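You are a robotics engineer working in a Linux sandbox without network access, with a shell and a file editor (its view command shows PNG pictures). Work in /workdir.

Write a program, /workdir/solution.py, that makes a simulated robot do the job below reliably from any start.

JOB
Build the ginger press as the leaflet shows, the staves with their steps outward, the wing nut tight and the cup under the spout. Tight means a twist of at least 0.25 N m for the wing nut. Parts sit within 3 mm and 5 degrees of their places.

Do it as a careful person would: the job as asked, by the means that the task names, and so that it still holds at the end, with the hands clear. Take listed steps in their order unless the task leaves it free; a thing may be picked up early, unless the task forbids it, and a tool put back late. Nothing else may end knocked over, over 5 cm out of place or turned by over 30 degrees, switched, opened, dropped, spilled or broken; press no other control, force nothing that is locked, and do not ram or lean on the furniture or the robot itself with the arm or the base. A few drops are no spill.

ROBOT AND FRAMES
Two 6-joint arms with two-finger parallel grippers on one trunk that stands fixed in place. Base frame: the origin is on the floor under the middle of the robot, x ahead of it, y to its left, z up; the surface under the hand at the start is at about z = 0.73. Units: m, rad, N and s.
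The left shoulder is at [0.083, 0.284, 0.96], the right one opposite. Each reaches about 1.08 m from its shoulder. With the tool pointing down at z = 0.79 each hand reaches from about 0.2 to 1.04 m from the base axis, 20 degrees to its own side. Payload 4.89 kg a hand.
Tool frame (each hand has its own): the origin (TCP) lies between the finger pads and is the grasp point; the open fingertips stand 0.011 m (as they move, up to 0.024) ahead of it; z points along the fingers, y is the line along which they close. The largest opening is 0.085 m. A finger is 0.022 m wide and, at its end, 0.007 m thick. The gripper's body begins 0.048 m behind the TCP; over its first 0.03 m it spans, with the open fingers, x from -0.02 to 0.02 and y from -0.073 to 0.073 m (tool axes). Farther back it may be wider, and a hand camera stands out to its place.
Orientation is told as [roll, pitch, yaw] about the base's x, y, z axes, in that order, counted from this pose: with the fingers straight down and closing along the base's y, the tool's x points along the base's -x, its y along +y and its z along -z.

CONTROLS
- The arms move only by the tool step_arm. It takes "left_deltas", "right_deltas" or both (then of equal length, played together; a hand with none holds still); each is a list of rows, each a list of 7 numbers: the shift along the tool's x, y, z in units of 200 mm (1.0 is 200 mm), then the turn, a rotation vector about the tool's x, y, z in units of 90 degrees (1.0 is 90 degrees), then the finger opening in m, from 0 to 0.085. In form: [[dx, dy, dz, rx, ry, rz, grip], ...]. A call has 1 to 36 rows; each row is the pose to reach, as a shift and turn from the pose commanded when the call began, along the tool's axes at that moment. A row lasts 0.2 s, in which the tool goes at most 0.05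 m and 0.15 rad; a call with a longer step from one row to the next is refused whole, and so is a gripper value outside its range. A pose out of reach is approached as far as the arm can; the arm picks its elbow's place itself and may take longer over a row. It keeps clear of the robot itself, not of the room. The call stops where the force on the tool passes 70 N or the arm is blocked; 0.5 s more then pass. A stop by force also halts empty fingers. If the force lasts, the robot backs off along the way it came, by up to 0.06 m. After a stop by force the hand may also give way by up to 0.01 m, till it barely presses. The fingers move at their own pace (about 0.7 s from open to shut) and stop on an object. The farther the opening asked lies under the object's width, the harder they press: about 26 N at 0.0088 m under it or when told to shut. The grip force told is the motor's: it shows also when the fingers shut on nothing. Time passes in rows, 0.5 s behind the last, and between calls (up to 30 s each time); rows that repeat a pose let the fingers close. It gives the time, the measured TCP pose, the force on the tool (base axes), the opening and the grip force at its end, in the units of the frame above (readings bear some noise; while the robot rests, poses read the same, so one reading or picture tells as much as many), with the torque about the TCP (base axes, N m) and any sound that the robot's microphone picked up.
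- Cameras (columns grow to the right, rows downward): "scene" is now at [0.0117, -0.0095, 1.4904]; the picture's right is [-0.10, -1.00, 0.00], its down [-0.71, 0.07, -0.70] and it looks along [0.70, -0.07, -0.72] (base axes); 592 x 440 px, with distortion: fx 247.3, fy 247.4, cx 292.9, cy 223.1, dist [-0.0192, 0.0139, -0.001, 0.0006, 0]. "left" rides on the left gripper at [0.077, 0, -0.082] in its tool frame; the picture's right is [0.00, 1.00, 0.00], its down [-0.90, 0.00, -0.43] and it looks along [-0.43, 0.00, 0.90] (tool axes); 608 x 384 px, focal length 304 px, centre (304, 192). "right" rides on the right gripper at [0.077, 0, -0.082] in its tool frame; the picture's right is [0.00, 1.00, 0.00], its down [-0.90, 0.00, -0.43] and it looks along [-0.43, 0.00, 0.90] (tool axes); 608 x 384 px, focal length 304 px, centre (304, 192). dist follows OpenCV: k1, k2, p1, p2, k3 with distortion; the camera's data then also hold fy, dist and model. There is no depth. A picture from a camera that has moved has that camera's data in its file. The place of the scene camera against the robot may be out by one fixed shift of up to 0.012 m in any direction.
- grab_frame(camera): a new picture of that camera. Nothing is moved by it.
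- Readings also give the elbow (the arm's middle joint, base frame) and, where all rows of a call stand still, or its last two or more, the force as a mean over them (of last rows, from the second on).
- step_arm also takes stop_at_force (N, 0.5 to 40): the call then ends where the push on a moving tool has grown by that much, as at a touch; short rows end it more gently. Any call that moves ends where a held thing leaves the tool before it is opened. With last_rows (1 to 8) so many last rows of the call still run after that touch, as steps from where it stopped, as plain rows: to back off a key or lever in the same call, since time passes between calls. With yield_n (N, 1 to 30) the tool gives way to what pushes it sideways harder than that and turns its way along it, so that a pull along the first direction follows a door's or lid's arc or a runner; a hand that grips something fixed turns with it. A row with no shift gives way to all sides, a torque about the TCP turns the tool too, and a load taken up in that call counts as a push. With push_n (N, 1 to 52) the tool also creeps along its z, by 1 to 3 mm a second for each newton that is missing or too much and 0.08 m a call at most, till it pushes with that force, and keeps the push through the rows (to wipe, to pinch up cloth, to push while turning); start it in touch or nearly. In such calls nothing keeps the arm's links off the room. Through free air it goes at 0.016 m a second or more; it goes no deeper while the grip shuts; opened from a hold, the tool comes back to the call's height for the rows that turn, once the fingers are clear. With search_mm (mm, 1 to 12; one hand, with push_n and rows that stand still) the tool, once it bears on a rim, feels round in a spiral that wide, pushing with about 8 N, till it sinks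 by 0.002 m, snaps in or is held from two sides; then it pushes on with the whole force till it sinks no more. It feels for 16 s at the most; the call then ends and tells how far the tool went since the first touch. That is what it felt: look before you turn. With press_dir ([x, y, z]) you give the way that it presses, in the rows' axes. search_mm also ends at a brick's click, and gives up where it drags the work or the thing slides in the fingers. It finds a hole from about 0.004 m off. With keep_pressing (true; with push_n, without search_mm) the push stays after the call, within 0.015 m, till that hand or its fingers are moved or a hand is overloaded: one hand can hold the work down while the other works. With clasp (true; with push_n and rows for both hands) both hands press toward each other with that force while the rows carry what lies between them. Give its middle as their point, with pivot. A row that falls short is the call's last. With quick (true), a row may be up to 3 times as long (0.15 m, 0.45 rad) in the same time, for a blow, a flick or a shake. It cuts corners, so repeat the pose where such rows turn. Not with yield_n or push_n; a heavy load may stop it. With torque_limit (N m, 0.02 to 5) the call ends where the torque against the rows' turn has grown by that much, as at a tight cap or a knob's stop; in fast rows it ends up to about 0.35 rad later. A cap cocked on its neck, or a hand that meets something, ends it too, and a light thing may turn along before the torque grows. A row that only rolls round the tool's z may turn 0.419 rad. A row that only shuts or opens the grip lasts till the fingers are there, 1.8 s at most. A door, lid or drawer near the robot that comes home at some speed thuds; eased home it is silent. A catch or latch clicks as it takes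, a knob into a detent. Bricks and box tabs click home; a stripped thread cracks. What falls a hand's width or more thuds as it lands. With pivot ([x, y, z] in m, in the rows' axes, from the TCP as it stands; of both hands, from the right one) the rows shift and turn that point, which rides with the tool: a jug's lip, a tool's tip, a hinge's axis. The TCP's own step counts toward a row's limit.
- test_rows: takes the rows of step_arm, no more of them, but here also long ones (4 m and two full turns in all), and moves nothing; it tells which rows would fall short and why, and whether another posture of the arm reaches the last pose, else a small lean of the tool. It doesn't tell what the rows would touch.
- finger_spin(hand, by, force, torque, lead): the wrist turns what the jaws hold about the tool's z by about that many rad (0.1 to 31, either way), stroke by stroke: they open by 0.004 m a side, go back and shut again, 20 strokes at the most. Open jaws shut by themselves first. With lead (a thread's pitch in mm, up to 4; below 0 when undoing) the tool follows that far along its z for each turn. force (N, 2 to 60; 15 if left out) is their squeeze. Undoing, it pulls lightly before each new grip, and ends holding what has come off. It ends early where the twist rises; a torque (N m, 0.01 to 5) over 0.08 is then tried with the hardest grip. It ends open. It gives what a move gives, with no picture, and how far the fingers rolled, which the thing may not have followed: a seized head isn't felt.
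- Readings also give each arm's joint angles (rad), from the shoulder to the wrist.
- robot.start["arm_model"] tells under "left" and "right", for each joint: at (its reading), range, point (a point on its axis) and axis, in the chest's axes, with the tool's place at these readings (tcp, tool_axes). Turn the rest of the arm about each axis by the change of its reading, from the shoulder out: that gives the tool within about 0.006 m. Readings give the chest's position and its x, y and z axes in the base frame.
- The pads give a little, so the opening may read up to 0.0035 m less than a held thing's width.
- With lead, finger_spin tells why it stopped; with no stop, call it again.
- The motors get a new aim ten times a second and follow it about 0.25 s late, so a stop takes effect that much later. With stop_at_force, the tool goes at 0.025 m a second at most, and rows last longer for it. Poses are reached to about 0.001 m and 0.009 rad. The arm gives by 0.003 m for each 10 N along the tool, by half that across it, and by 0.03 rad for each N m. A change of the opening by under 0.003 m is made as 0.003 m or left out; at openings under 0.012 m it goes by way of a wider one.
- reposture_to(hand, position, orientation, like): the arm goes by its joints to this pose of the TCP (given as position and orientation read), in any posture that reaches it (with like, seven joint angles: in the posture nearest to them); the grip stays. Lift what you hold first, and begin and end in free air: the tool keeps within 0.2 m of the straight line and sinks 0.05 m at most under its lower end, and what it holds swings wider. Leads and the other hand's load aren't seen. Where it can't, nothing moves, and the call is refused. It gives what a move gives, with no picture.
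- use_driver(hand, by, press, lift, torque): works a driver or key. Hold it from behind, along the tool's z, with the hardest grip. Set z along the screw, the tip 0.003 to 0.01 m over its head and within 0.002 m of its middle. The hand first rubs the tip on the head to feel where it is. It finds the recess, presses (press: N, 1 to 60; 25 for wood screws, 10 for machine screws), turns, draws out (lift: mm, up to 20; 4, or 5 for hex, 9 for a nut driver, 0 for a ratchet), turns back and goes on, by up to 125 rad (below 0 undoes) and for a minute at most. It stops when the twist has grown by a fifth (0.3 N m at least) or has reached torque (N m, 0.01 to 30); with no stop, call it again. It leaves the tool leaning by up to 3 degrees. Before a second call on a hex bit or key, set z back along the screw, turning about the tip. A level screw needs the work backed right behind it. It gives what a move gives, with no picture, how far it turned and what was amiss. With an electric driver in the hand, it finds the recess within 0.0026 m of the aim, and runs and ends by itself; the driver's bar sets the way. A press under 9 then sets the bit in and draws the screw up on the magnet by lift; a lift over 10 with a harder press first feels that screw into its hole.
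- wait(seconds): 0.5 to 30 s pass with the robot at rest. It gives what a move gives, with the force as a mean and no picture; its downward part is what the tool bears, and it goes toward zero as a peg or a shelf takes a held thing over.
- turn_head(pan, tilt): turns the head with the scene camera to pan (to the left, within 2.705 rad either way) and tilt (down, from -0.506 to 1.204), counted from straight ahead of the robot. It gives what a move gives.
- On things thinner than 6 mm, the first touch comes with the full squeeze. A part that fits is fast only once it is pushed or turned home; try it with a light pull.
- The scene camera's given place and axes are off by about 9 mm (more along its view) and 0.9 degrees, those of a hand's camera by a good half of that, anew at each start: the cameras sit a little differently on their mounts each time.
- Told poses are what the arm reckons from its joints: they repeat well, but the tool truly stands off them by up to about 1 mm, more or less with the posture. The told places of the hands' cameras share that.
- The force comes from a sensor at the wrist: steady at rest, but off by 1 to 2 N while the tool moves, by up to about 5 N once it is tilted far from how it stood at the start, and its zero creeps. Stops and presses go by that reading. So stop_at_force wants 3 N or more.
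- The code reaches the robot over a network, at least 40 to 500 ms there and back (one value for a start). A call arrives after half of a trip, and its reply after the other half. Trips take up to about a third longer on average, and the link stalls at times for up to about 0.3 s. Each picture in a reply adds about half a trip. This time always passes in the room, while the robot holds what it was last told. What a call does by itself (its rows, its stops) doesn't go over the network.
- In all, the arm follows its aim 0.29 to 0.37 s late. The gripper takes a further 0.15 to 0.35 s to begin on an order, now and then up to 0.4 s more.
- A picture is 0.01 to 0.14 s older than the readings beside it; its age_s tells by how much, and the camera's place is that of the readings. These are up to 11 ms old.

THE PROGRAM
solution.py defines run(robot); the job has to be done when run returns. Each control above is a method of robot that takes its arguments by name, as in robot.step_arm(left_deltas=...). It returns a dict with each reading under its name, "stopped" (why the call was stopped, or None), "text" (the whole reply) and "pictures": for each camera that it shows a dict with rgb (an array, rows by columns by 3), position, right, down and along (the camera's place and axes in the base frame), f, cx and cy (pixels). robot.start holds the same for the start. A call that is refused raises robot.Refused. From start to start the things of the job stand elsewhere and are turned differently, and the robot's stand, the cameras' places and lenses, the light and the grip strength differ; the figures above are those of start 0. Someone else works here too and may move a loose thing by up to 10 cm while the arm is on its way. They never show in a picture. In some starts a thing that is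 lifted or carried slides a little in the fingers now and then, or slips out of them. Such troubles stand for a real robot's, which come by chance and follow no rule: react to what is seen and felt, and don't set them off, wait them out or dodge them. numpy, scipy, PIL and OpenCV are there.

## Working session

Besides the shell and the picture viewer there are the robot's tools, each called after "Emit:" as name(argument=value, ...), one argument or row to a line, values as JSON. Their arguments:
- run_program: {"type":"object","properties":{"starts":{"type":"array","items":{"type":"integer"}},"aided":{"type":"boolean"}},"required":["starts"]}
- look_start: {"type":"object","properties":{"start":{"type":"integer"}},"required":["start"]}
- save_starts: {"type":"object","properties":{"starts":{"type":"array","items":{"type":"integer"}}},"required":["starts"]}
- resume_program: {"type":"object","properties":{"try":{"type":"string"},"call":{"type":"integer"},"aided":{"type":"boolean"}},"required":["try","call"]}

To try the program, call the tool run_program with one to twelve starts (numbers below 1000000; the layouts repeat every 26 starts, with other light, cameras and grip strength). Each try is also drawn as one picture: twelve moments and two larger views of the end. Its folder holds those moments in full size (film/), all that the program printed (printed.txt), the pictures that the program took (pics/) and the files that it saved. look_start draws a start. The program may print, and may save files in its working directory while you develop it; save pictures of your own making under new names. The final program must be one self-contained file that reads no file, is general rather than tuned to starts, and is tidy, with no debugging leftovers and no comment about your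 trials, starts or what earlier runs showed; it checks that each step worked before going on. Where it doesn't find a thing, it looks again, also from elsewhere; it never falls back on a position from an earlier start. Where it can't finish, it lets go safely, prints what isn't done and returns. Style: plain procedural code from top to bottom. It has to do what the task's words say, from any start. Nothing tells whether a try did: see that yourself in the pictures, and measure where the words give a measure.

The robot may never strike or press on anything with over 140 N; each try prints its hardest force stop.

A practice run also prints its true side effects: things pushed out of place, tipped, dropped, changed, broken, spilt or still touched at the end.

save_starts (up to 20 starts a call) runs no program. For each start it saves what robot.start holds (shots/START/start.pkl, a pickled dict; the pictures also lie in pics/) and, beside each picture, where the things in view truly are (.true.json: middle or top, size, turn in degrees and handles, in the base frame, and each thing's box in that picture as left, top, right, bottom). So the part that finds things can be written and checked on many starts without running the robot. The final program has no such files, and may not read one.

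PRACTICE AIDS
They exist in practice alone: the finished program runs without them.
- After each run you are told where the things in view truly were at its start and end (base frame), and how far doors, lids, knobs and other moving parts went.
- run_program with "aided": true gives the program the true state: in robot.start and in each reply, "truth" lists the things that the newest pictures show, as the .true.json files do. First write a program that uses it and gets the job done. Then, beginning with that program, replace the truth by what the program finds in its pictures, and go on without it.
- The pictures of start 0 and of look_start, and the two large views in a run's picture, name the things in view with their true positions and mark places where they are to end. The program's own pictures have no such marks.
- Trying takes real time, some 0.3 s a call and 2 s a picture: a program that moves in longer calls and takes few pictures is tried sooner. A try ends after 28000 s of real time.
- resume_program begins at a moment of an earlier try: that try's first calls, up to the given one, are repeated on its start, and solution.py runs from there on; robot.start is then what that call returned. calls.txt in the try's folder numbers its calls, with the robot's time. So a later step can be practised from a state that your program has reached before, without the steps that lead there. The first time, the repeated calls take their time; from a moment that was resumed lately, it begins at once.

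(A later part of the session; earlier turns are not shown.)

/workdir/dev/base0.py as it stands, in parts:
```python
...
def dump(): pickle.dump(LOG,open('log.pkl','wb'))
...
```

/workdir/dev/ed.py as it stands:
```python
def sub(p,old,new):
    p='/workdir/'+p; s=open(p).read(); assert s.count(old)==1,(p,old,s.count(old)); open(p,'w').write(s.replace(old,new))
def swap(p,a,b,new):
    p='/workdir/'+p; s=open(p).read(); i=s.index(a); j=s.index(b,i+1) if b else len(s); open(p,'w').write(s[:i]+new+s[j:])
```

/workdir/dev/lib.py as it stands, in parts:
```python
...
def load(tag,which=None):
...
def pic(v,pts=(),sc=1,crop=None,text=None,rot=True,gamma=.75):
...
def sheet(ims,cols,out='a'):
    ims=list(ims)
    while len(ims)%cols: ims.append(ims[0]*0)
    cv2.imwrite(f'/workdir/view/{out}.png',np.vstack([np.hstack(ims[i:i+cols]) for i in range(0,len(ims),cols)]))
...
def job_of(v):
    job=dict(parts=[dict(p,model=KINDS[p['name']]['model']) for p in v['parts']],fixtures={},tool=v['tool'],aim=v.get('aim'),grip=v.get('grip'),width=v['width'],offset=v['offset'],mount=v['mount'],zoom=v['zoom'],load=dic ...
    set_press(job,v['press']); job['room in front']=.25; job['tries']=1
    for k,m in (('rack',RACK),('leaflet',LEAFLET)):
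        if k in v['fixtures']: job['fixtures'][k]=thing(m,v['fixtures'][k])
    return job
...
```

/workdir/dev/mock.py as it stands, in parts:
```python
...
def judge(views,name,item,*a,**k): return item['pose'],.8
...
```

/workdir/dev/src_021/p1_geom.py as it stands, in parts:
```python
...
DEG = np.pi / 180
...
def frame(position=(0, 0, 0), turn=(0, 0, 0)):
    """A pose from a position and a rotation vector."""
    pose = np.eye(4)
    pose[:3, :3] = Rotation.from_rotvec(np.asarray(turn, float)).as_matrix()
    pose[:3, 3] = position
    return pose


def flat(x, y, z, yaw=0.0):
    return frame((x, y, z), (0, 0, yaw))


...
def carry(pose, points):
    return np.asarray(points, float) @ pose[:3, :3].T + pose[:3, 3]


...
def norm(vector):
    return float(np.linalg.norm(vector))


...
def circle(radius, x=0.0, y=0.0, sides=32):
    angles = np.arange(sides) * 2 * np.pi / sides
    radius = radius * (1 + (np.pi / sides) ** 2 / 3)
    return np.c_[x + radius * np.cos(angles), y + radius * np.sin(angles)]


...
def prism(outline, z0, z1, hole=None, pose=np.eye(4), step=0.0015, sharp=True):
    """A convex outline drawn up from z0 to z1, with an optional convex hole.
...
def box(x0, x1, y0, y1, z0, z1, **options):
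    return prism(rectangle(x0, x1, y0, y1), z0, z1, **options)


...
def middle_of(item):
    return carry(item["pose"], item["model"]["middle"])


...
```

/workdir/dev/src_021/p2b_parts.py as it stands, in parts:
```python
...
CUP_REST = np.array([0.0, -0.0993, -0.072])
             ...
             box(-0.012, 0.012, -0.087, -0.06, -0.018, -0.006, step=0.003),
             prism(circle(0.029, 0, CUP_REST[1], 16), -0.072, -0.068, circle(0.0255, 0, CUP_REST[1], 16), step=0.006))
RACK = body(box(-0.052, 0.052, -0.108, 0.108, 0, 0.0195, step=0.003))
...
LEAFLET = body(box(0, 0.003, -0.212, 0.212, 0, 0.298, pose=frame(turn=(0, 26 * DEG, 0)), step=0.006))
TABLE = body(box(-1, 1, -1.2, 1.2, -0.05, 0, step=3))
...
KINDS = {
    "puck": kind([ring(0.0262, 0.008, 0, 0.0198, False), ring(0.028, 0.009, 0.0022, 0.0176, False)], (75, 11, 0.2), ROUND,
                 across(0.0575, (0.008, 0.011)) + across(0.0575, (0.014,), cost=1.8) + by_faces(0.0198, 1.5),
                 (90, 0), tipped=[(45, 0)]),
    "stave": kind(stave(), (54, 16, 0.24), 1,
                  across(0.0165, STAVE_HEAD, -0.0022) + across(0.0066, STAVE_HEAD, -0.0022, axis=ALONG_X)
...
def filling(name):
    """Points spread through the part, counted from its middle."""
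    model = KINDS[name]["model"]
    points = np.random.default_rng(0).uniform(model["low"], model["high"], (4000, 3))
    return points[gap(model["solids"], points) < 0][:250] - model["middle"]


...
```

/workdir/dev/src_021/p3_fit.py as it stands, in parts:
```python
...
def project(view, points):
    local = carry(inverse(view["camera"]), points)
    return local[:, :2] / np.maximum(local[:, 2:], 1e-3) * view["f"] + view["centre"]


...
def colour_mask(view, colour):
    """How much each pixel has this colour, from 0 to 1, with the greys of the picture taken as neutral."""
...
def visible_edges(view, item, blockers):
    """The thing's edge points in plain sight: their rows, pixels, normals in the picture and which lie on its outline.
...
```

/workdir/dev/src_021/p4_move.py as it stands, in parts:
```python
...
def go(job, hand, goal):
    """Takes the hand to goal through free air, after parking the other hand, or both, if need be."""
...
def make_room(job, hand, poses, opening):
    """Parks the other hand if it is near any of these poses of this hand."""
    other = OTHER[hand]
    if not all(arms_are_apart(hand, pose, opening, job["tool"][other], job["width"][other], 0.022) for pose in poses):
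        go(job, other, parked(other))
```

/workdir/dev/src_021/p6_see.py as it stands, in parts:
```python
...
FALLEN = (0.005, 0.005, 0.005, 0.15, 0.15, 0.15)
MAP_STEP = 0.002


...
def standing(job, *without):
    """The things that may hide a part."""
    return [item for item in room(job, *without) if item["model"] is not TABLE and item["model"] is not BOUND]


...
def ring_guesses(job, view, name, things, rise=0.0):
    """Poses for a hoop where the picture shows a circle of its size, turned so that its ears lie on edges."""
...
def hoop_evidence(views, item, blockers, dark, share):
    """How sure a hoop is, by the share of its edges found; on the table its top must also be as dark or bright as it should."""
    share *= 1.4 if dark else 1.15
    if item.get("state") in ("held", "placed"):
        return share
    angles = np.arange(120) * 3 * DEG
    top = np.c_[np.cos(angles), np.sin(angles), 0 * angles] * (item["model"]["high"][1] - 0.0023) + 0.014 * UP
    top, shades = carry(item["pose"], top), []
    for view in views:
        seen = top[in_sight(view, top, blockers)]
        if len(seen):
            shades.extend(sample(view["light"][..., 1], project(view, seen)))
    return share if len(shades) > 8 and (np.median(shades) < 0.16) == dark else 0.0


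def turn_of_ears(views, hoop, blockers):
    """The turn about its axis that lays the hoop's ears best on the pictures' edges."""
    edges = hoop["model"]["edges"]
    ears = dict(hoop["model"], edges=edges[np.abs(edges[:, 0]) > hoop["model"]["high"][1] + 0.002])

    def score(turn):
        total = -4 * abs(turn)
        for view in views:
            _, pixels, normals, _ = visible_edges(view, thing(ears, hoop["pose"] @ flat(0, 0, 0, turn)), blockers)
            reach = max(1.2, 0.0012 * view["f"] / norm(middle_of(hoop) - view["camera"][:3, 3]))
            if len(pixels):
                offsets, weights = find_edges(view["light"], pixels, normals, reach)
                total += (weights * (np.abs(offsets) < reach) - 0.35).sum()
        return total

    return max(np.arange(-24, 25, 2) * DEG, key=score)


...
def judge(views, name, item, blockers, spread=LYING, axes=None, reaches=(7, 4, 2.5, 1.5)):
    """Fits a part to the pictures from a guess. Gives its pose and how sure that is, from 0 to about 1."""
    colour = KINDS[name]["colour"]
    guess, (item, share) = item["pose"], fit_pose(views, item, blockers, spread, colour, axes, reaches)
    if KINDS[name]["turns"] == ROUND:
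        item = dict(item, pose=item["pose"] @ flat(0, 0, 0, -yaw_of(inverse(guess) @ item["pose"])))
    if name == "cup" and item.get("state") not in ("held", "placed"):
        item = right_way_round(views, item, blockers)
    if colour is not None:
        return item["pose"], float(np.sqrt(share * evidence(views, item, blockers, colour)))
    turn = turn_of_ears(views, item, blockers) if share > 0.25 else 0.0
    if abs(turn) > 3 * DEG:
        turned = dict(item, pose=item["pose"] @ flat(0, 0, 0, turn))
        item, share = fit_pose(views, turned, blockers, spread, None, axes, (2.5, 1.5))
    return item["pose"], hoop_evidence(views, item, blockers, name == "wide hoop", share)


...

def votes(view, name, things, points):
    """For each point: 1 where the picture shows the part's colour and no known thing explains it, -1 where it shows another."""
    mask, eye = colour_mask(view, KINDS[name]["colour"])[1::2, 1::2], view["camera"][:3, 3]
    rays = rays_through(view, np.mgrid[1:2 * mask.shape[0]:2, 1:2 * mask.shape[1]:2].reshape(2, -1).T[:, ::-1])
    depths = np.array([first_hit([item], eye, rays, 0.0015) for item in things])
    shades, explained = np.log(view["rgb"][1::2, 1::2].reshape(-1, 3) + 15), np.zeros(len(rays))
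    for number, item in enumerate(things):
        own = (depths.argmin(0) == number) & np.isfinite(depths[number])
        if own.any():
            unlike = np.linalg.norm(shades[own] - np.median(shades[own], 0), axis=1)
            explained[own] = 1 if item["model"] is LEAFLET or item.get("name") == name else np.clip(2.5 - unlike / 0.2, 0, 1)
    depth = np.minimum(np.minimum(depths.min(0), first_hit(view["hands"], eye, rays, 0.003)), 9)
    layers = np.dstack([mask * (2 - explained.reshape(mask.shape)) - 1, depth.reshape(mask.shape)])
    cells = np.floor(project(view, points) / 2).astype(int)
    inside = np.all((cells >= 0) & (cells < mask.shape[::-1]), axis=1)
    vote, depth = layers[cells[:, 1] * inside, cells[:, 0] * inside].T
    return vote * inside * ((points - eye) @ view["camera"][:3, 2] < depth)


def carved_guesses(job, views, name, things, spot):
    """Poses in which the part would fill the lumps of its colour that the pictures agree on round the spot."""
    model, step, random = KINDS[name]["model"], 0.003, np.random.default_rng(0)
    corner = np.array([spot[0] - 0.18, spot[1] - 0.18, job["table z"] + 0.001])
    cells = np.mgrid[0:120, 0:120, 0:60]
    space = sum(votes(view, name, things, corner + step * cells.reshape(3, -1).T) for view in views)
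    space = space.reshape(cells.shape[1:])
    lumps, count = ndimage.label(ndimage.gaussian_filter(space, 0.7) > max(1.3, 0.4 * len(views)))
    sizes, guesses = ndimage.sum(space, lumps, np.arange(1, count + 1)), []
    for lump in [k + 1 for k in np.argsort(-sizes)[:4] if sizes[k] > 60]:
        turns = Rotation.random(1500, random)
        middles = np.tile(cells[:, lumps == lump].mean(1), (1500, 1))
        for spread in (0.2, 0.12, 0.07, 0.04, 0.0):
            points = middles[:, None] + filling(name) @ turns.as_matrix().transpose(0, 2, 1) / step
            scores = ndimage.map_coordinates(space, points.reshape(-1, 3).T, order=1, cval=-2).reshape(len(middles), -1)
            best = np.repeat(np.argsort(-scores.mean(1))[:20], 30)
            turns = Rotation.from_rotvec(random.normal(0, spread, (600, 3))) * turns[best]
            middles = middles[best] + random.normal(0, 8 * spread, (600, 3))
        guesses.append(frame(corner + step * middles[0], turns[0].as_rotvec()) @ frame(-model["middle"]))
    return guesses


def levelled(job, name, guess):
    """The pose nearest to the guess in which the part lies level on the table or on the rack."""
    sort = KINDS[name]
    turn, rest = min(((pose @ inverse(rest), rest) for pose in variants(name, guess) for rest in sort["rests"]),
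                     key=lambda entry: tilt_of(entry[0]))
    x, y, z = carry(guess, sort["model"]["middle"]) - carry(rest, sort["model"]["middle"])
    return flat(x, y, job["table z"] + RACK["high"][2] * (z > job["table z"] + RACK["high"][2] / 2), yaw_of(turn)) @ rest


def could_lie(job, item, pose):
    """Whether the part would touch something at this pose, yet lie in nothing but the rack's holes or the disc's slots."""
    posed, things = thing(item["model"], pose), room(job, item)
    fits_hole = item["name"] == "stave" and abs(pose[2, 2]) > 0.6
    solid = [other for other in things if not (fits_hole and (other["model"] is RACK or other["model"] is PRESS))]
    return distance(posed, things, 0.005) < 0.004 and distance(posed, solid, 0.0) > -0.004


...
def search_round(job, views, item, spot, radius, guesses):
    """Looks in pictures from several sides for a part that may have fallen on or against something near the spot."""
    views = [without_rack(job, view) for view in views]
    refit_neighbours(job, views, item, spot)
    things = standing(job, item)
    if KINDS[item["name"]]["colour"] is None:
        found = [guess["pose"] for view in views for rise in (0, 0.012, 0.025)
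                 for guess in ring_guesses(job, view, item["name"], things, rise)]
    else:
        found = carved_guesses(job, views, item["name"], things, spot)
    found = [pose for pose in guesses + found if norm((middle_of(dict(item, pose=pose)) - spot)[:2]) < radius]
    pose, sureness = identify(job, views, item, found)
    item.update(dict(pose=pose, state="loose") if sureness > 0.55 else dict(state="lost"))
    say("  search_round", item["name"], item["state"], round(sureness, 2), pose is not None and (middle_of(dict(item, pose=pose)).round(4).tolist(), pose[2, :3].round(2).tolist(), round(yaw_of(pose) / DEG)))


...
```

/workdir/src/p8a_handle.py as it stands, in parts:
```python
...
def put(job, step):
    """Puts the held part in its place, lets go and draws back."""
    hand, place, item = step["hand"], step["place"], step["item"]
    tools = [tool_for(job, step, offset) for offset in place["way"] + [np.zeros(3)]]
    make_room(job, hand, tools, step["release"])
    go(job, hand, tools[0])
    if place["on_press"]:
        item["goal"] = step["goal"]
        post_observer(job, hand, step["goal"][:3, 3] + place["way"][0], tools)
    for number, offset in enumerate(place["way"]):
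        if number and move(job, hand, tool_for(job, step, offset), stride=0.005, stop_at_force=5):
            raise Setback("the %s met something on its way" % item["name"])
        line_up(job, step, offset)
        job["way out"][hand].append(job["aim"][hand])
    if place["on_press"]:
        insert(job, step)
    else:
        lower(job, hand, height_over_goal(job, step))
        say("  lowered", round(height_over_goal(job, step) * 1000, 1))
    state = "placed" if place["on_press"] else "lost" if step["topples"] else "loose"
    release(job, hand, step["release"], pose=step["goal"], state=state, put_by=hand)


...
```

View /workdir/view/a.png

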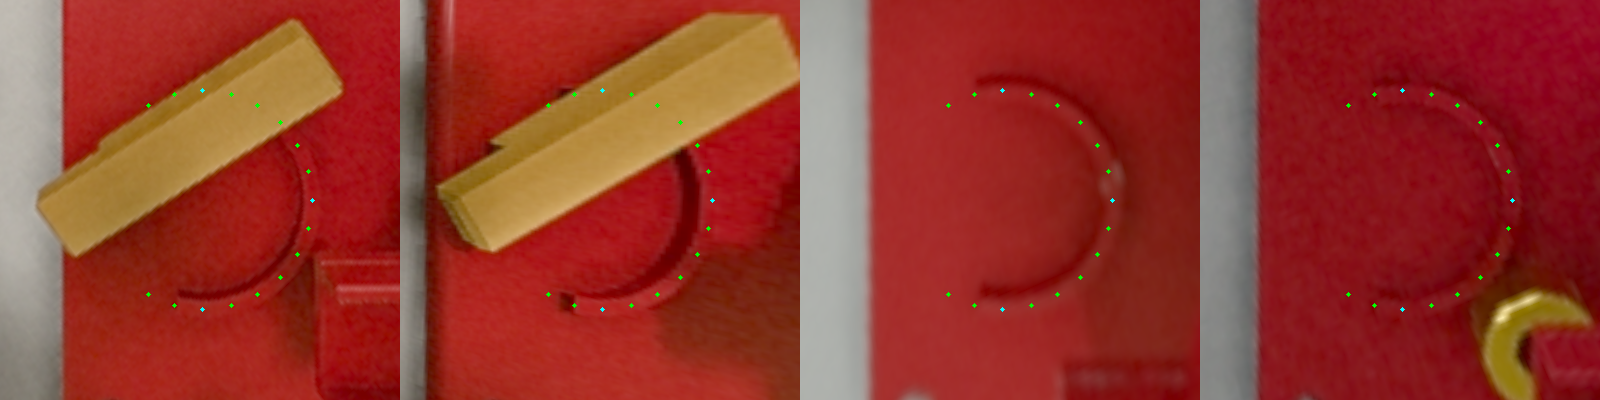

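```bash
cd /workdir; python3 - <<'E'
exec(open('dev/ed.py').read())
sub('src/p2b_parts.py','''             prism(circle(0.029, 0, CUP_REST[1], 16), -0.072, -0.068, circle(0.0255, 0, CUP_REST[1], 16), step=0.006))''','''             *[box(0.0255, 0.029, -0.0075, 0.0075, 0, 0.004, pose=flat(*CUP_REST, angle * DEG), step=0.006)
               for angle in range(0, 181, 30)])''')
E
cat > dev/t44.py <<'E'
exec(open('/workdir/dev/lib.py').read())
V=load('024_start36',[153,154,155,156,157,158]); job=job_of(V[0]); item=[p for p in job['parts'] if p['name']=='washer'][0]; things=standing(job,item)
c=np.array([.861,-.072,.744]); ims=[]; ms=[]
for v in V:
    pts=c+filling('washer'); vv=votes(v,'washer',things,pts); print(v['n'],(vv>0).mean().round(2),(vv<0).mean().round(2),vv.mean().round(2))
    u=project(v,c[None])[0]; ims.append(pic(v,sc=4,crop=(*u,70,70))); m=dict(v,rgb=np.dstack([colour_mask(v,KINDS['washer']['colour'])*255]*3)); ms.append(pic(m,sc=4,crop=(*u,70,70)))
sheet(ims+ms,6)
E
python3 dev/t44.py; sed -n '/INJECT washer/,$p' runs/024_start36/out.txt | grep -v "^    v" | tail -12 | cut -c1-150; grep -n "afar" runs/024_start36/out.txt
```

```text
153 0.25 0.02 0.23
154 0.0 0.0 0.0
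155 0.39 0.43 -0.07
156 0.24 0.18 0.07
157 0.42 0.05 0.37
158 0.5 0.32 0.11
  search_round washer lost 0.0 False
    identify washer 0 0.0
  search_round washer lost 0.0 False
    identify washer 0 0.0
  search_round washer lost 0.0 False
    identify washer 0 0.0
  search_round washer lost 0.0 False
    identify washer 0 0.0
  search_round washer lost 0.0 False
    identify washer 0 0.0
  search_round washer lost 0.0 False
UNFINISHED not found: washer
453:SETBACK what was seen from afar is another thing
```

View /workdir/view/a.png

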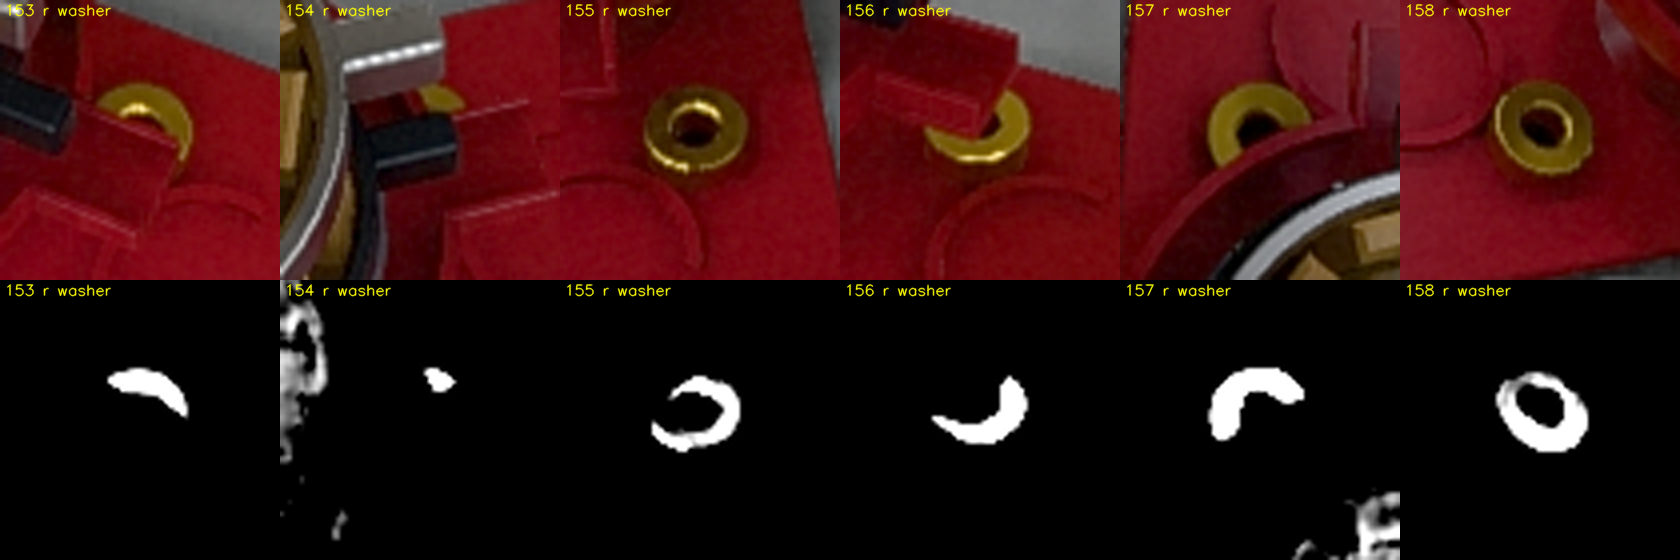

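```bash
cd /workdir; python3 - <<'E'
exec(open('dev/ed.py').read())
sub('src/p6_see.py','''def votes(view, name, things, points):
    """For each point: 1 where the picture shows the part's colour and no known thing explains it, -1 where it shows another."""
    mask, eye = colour_mask(view, KINDS[name]["colour"])[1::2, 1::2], view["camera"][:3, 3]
''','''def looks_like(view, name):
    """How much each pixel has the part's colour; the hoops have none, and are dark or bright."""
    if KINDS[name]["colour"] is not None:
        return colour_mask(view, KINDS[name]["colour"])
    return (1 - colour_mask(view, ANY_COLOUR)) * ((view["light"][..., 1] < DARK) == (name == "wide hoop"))


def votes(view, name, things, points):
    """For each point: 1 where the picture shows the part's colour and no known thing explains it, -1 where it shows another."""
    mask, eye = looks_like(view, name)[1::2, 1::2], view["camera"][:3, 3]
''')
sub('src/p6_see.py','MAP_STEP = 0.002\n','MAP_STEP, DARK, ANY_COLOUR = 0.002, 0.16, (0, 200, 0.25)\n')
sub('src/p6_see.py','(np.median(shades) < 0.16) == dark','(np.median(shades) < DARK) == dark')
swap('src/p6_see.py','def carved_guesses(','def levelled(','''def carved_guesses(job, views, name, things, spot):
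    """Poses in which the part would fill the lumps of its colour that the pictures agree on round the spot."""
    step, dice, cells = 0.003, job["dice"], np.mgrid[0:120, 0:120, 0:64]
    corner, cloud = np.array([spot[0] - 0.18, spot[1] - 0.18, job["table z"] + 0.002]), filling(name) / step
    space = sum(votes(view, name, things + [job["fixtures"]["table"]], corner + step * cells.reshape(3, -1).T) for view in views)
    space = space.reshape(cells.shape[1:])
    lumps, count = ndimage.label(ndimage.gaussian_filter(space, 0.7) > 1.3)
    sizes, guesses = ndimage.sum(space, lumps, np.arange(1, count + 1)), []
    for lump in [k + 1 for k in np.argsort(-sizes)[:8] if sizes[k] > 25]:
        turns = Rotation.random(8000, dice)
        middles = dice.choice(cells[:, lumps == lump].T, len(turns)) - turns.apply(dice.choice(cloud, len(turns)))
        for spread in (0.2, 0.15, 0.12, 0.07, 0.04, 0.0):
            points = middles[:, None] + cloud @ turns.as_matrix().transpose(0, 2, 1)
            scores = ndimage.map_coordinates(space, points.reshape(-1, 3).T, order=1, cval=-2).reshape(len(middles), -1)
            best = np.repeat(np.argsort(-scores.mean(1))[:20], 50)
            turns = Rotation.from_rotvec(dice.normal(0, spread, (len(best), 3))) * turns[best]
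            middles = middles[best] + dice.normal(0, 8 * spread, (len(best), 3))
        guesses.append(frame(corner + step * middles[0], turns[0].as_rotvec()) @ frame(-KINDS[name]["model"]["middle"]))
    return guesses


''')
sub('src/p6_see.py','''    if KINDS[item["name"]]["colour"] is None:
        found = [guess["pose"] for view in views for rise in (0, 0.012, 0.025)
                 for guess in ring_guesses(job, view, item["name"], things, rise)]
    else:
        found = carved_guesses(job, views, item["name"], things, spot)
''','''    found = carved_guesses(job, views, item["name"], things, spot)
    if KINDS[item["name"]]["colour"] is None:
        found += [guess["pose"] for view in views for rise in (0, 0.012, 0.025)
                  for guess in ring_guesses(job, view, item["name"], things, rise)]
''')
sub('src/p6_see.py','''def turn_of_ears(views, hoop, blockers):
    """The turn about its axis that lays the hoop's ears best on the pictures' edges."""''','''def turn_of_ears(views, hoop, blockers, widest):
    """The turn about its axis, up to widest degrees, that lays the hoop's ears best on the pictures' edges."""''')
sub('src/p6_see.py','np.arange(-24, 25, 2) * DEG, key=score','np.arange(-widest, widest + 1, 2) * DEG, key=score')
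sub('src/p6_see.py','turn_of_ears(views, item, blockers) if','turn_of_ears(views, item, blockers, 46 if spread is FALLEN else 24) if')
sub('src/p8a_handle.py','''    make_room(job, hand, tools, step["release"])
    go(job, hand, tools[0])
    if place["on_press"]:
        item["goal"] = step["goal"]
''','''    if place["on_press"]:
        item["goal"] = step["goal"]
    make_room(job, hand, tools, step["release"])
    go(job, hand, tools[0])
    if place["on_press"]:
''')
E
cat > dev/t45.py <<'E'
# search_round on stored views
exec(open('/workdir/dev/lib.py').read())
def case(tag,ns,name,spot=None,goal=False,force=False):
    V=load(tag,ns); job=job_of(V[0]); item=[p for p in job['parts'] if p['name']==name and (force or p['state']=='lost')][0]; item['state']='lost'
    spot=np.array([*middle_of(item)[:2],job['table z']+.02]); t=time.time(); print('--',tag,name,len(V))
    search_round(job,V,item,spot,.22,[]); print('   %ds'%(time.time()-t))
    return [pic(v,[visible_edges(v,item,standing(job,item))[1]],sc=2,crop=(*project(v,middle_of(item)[None])[0],180,180)) for v in V[:2]] if item['state']=='loose' else []
C=eval(sys.argv[1]); ims=[]
for c in C: ims+=case(*c)
if ims: sheet(ims,4,sys.argv[2] if len(sys.argv)>2 else 'a')
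E
export OMP_NUM_THREADS=1; (python3 dev/t45.py "[('024_start28',[102,103,104],'wide hoop'),('024_start27',[85,86,87],'wide hoop'),('024_start36',[153,154,155,156],'narrow hoop',None,False,True)]" a > /tmp/k1.txt 2>&1 &); python3 dev/t45.py "[('024_start36',list(range(153,153+k)),'washer') for k in (3,4,5,6)]" b; sleep 100; cat /tmp/k1.txt
```

```text
-- 024_start36 washer 3
    identify washer 0 0.0
  search_round washer lost 0.0 False
   1s
-- 024_start36 washer 4
    identify washer 1 0.41
    identify washer 16 0.45
    identify washer 16 0.49
  search_round washer lost 0.49 ([0.8171, -0.0286, 0.8722], [0.58, 0.45, 0.67], -163)
   7s
-- 024_start36 washer 5
    identify washer 1 0.48
    identify washer 16 0.48
    identify washer 16 0.48
  search_round washer lost 0.48 ([0.8612, -0.0745, 0.7447], [0.0, 1.0, -0.0], 39)
   6s
-- 024_start36 washer 6
    identify washer 2 0.48
    identify washer 16 0.5
    identify washer 16 0.53
  search_round washer lost 0.53 ([0.8605, -0.0722, 0.7442], [0.0, -0.0, -1.0], 53)
   8s
-- 024_start28 wide hoop 3
    identify wide hoop 6 0.75
  search_round wide hoop loose 0.75 ([0.8343, -0.0487, 0.8522], [0.51, -0.26, 0.82], -86)
   6s
-- 024_start27 wide hoop 3
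    identify wide hoop 7 0.49
    identify wide hoop 16 0.51
    identify wide hoop 16 0.53
  search_round wide hoop lost 0.53 ([0.8803, -0.057, 0.8171], [-0.0, 0.01, -1.0], 94)
   20s
-- 024_start36 narrow hoop 4
    identify narrow hoop 8 0.0
  search_round narrow hoop lost 0.0 False
   5s
```

```bash
cd /workdir; cat > dev/t46.py <<'E'
exec(open('/workdir/dev/lib.py').read())
V=load('024_start36',[153,154,155,156]); job=job_of(V[0]); item=[p for p in job['parts'] if p['name']=='narrow hoop'][0]; things=standing(job,item); item['state']='lost'
ims=[]; ms=[]
for v in V:
    pts=carry(item['pose'],filling('narrow hoop')+item['model']['middle']); vv=votes(v,'narrow hoop',things+[job['fixtures']['table']],pts); print(v['n'],(vv>0).mean().round(2),(vv<0).mean().round(2),vv.mean().round(2))
    u=project(v,middle_of(item)[None])[0]; ims.append(pic(v,sc=2,crop=(*u,200,200))); m=dict(v,rgb=np.dstack([looks_like(v,'narrow hoop')*255]*3)); ms.append(pic(m,sc=2,crop=(*u,200,200)))
print(judge(V,'narrow hoop',item,things,FALLEN)[1], could_lie(job,item,item['pose']), middle_of(item))
for g in carved_guesses(job,V,'narrow hoop',things,middle_of(item)): print(middle_of(dict(item,pose=g)).round(3),g[2,:3].round(2))
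sheet(ims+ms,4)
E
OMP_NUM_THREADS=1 python3 dev/t46.py
```

```text
153 0.27 0.18 0.09
154 0.34 0.16 0.18
155 0.3 0.1 0.18
156 0.17 0.05 0.11
0.685006193959801 True [ 0.82899921 -0.00448364  0.86172024]
[ 0.95  -0.064  0.783] [0.46 0.23 0.86]
[ 0.939 -0.007  0.805] [-0.04 -0.57  0.82]
[0.806 0.128 0.842] [-0.42  0.62  0.66]
[ 0.886 -0.053  0.835] [-0.84 -0.38  0.39]
[0.806 0.134 0.8  ] [ 0.7   0.62 -0.36]
[0.802 0.125 0.846] [-0.55  0.47  0.7 ]
[ 0.879 -0.052  0.836] [ 0.85 -0.46 -0.24]
[ 0.942 -0.042  0.781] [ 0.49  0.74 -0.46]
```

View /workdir/view/a.png

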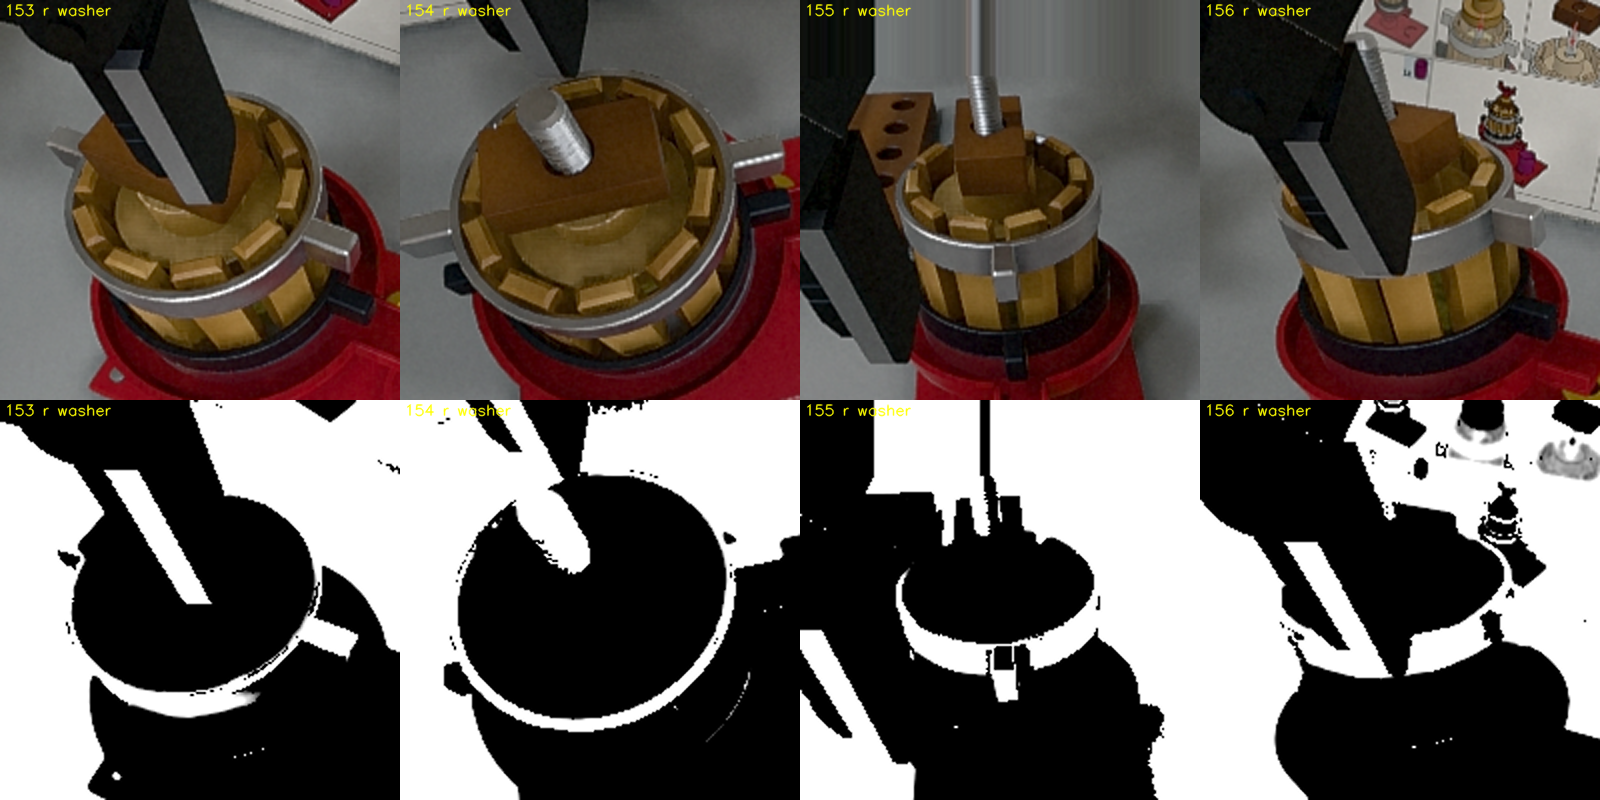

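```bash
cd /workdir; cat > dev/mkcases.py <<'E'
# collects drop episodes: views after a loss + the pose found in the end
exec(open('/workdir/dev/lib.py').read())
C=[]
for d in sorted(glob.glob('/workdir/runs/02[0-9]_start*')+glob.glob('/workdir/runs/03[0-9]_start*')):
    V=[]
    try:
        with open(d+'/views.pkl','rb') as f:
            while True: v=pickle.load(f); v.pop('rgb'); V.append(v)
    except (EOFError,FileNotFoundError): pass
    tag=d.split('/')[-1]
    for i in range(1,len(V)):
        for k,p in enumerate(V[i]['parts']):
            if p['state']=='lost' and p['pose'] is not None and V[i-1]['parts'][k]['state']!='lost':
                j=i
                while j<len(V) and V[j]['parts'][k]['state']=='lost': j+=1
                if j+3<len(V) and V[j+3]['parts'][k]['state'] in('loose','held','fitted'):
                    ref=V[j+3]['parts'][k]['pose']
                    C.append(dict(tag=tag,k=k,name=p['name'],ns=list(range(i,min(j,i+6))) if j-i>=3 else list(range(i,j+3)),ref=carry(ref,KINDS[p['name']]['model']['middle']),hard=j-i>=3))
C+=[dict(tag='024_start28',k=None,name='wide hoop',ns=[102,103,104,105,106,107],ref=np.array([.834,-.047,.852]),hard=True),dict(tag='024_start27',k=None,name='wide hoop',ns=[85,86,87,88,89,90],ref=np.array([.881,-.056,.817]),hard=True),dict(tag='024_start36',k=None,name='washer',ns=list(range(153,159)),ref=np.array([.861,-.072,.744]),hard=True)]
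pickle.dump(C,open('/workdir/dev/cases.pkl','wb'))
import collections; print(len(C),collections.Counter((c['name'],c['hard']) for c in C))
E
python3 dev/mkcases.py
cat > dev/t47.py <<'E'
# regression of carved_guesses: distance of the best guess from the reference.  t47.py part/parts [hard]
exec(open('/workdir/dev/lib.py').read())
if os.path.exists('/tmp/over.py'): exec(open('/tmp/over.py').read())
say=lambda *a:None
C=pickle.load(open('/workdir/dev/cases.pkl','rb')); a,b=map(int,sys.argv[1].split('/')); mode=sys.argv[2]
X=[]
for c in C:
    if c['name'] in('plate','block','washer','wing nut') and c['hard'] and norm(c['ref'][:2]-(.86,0))<.2: X+=[dict(c,name=n,k=None,ref=None) for n in('narrow hoop','wide hoop')]
C=[c for c in C if c['hard'] or 'hoop' in c['name']] if mode=='hard' else X if mode=='pseudo' else C
for c in C[a::b]:
    V=load(c['tag'],c['ns'][:4]); job=job_of(V[0]); item=job['parts'][c['k']] if c['k'] is not None else [p for p in job['parts'] if p['name']==c['name']][0]
    ref=middle_of(item) if c['ref'] is None else c['ref']; item['state']='lost'; item.pop('goal',None); spot=np.array([*middle_of(item)[:2],job['table z']+.02]); t=time.time()
    if norm((ref-spot)[:2])>.17: continue
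    got=[]; _id=identify
    def identify(job,views,item,guesses): r=_id(job,views,item,guesses); got.append((r,guesses)); return r
    search_round(job,V,item,spot,.22,[]); identify=_id; (pose,s),G=got[0]
    err=lambda P:norm(carry(P,item['model']['middle'])-ref)*1000
    print(c['tag'],c['name'],len(V),'guesses',len(G),'near %.0f'%min([999]+[err(g) for g in G]),'sure %.2f'%s,'err %.0f'%(err(pose) if pose is not None else 999),'%ds'%(time.time()-t),'' if pose is not None and err(pose)<6 and s>.55 else 'WRONG' if s>.55 else 'MISS',flush=True)
E
python3 - <<'E'
exec(open('/workdir/dev/ed.py').read())
sub('src/p6_see.py','''            explained[own] = 1 if item["model"] is LEAFLET or item.get("name") == name else np.clip(2.5 - unlike / 0.2, 0, 1)
''','''            alike = item["model"] is LEAFLET or item.get("name") == name or (item["model"] is TABLE and name == "narrow hoop")
            explained[own] = 1 if alike else np.clip(2.5 - unlike / 0.2, 0, 1)
''')
sub('src/p6_see.py','''    space = space.reshape(cells.shape[1:])
    lumps, count = ndimage.label(ndimage.gaussian_filter(space, 0.7) > 1.3)
''','''    space = ndimage.gaussian_filter(np.maximum(space, 0.4 * space).reshape(cells.shape[1:]), 0.6)
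    lumps, count = ndimage.label(space > 1.25)
''')
E
export OMP_NUM_THREADS=1; rm -f /tmp/over.py; (timeout 550 python3 dev/t47.py 0/1 pseudo > /tmp/k1.txt 2>&1 &); timeout 550 python3 dev/t47.py 0/1 hard; cat /tmp/k1.txt
```

```text
128 Counter({('wide hoop', False): 48, ('stave', False): 19, ('stave', True): 14, ('puck', False): 8, ('cup', False): 5, ('wing nut', False): 5, ('plate', False): 5, ('narrow hoop', True): 4, ('washer', False): 4, ('block', False): 4, ('wide hoop', True): 3, ('puck', True): 2, ('block', True): 2, ('washer', True): 2, ('narrow hoop', False): 1, ('wing nut', True): 1, ('plate', True): 1})
020_start11 wide hoop 4 guesses 44 near 1 sure 0.80 err 0 12s 
020_start11 wide hoop 4 guesses 41 near 1 sure 0.81 err 0 11s 
020_start11 wide hoop 4 guesses 41 near 1 sure 0.79 err 0 11s 
020_start11 wide hoop 4 guesses 42 near 1 sure 0.81 err 0 11s 
020_start11 wide hoop 4 guesses 40 near 1 sure 0.82 err 0 11s 
020_start11 wide hoop 4 guesses 39 near 1 sure 0.82 err 0 11s 
020_start11 wide hoop 4 guesses 41 near 1 sure 0.82 err 0 11s 
020_start11 wide hoop 4 guesses 43 near 1 sure 0.80 err 0 11s 
020_start11 wide hoop 4 guesses 42 near 1 sure 0.80 err 0 12s 
020_start11 wide hoop 4 guesses 40 near 1 sure 0.83 err 0 12s 
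020_start11 wide hoop 4 guesses 41 near 1 sure 0.81 err 0 12s 
020_start11 wide hoop 4 guesses 42 near 1 sure 0.83 err 0 12s 
020_start11 wide hoop 4 guesses 40 near 1 sure 0.80 err 0 11s 
020_start11 wide hoop 4 guesses 39 near 1 sure 0.77 err 0 11s 
020_start11 wide hoop 4 guesses 40 near 1 sure 0.81 err 0 11s 
020_start11 wide hoop 4 guesses 40 near 1 sure 0.82 err 0 10s 
020_start11 wide hoop 4 guesses 43 near 1 sure 0.81 err 0 11s 
020_start11 wide hoop 4 guesses 41 near 1 sure 0.82 err 0 11s 
020_start11 wide hoop 4 guesses 39 near 1 sure 0.82 err 0 11s 
020_start11 wide hoop 4 guesses 41 near 1 sure 0.82 err 0 11s 
020_start12 narrow hoop 3 guesses 23 near 2 sure 0.68 err 1 19s 
020_start18 wide hoop 4 guesses 36 near 1 sure 0.74 err 0 11s 
020_start5 wide hoop 4 guesses 41 near 1 sure 0.85 err 0 12s 
020_start5 wide hoop 4 guesses 40 near 1 sure 0.89 err 0 14s 
020_start5 wide hoop 4 guesses 39 near 1 sure 0.89 err 0 12s 
020_start5 wide hoop 4 guesses 38 near 1 sure 0.87 err 0 12s 
020_start5 wide hoop 4 guesses 38 near 1 sure 0.89 err 0 12s 
020_start5 wide hoop 4 guesses 38 near 1 sure 0.88 err 0 12s 
020_start5 wide hoop 4 guesses 38 near 1 sure 0.89 err 0 12s 
020_start5 wide hoop 4 guesses 38 near 1 sure 0.87 err 0 13s 
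020_start5 wide hoop 4 guesses 38 near 1 sure 0.90 err 0 12s 
020_start5 wide hoop 4 guesses 38 near 1 sure 0.86 err 0 13s 
020_start5 wide hoop 4 guesses 38 near 1 sure 0.89 err 0 13s 
020_start5 wide hoop 4 guesses 39 near 1 sure 0.91 err 0 13s 
020_start5 wide hoop 4 guesses 38 near 1 sure 0.90 err 0 12s 
020_start5 wide hoop 4 guesses 41 near 1 sure 0.87 err 0 13s 
020_start5 wide hoop 4 guesses 38 near 1 sure 0.91 err 0 13s 
020_start5 wide hoop 4 guesses 38 near 1 sure 0.88 err 0 13s 
020_start5 wide hoop 4 guesses 42 near 1 sure 0.83 err 0 14s 
020_start5 wide hoop 4 guesses 41 near 1 sure 0.83 err 0 13s 
020_start5 wide hoop 4 guesses 38 near 1 sure 0.88 err 0 12s 
020_start5 wide hoop 4 guesses 41 near 1 sure 0.87 err 0 13s 
020_start9 wide hoop 4 guesses 40 near 1 sure 0.80 err 0 12s 
021_start21 puck 3 guesses 1 near 6 sure 0.74 err 0 1s 
021_start21 puck 3 guesses 2 near 12 sure 0.78 err 0 2s 
021_start21 stave 3 guesses 3 near 2 sure 0.85 err 0 4s 
024_start32 narrow hoop 3 guesses 2 near 3 sure 0.69 err 2 23s 
024_start32 wide hoop 3 guesses 1 near 2 sure 0.68 err 2 19s 
024_start33 narrow hoop 3 guesses 2 near 82 sure 0.24 err 83 3s MISS
024_start33 wide hoop 3 guesses 4 near 2 sure 0.68 err 1 26s 
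024_start33 narrow hoop 3 guesses 2 near 79 sure 0.18 err 80 3s MISS
024_start33 wide hoop 3 guesses 8 near 2 sure 0.61 err 1 25s 
024_start36 narrow hoop 4 guesses 2 near 1 sure 0.70 err 1 31s 
024_start36 wide hoop 4 guesses 5 near 3 sure 0.84 err 1 7s 
```

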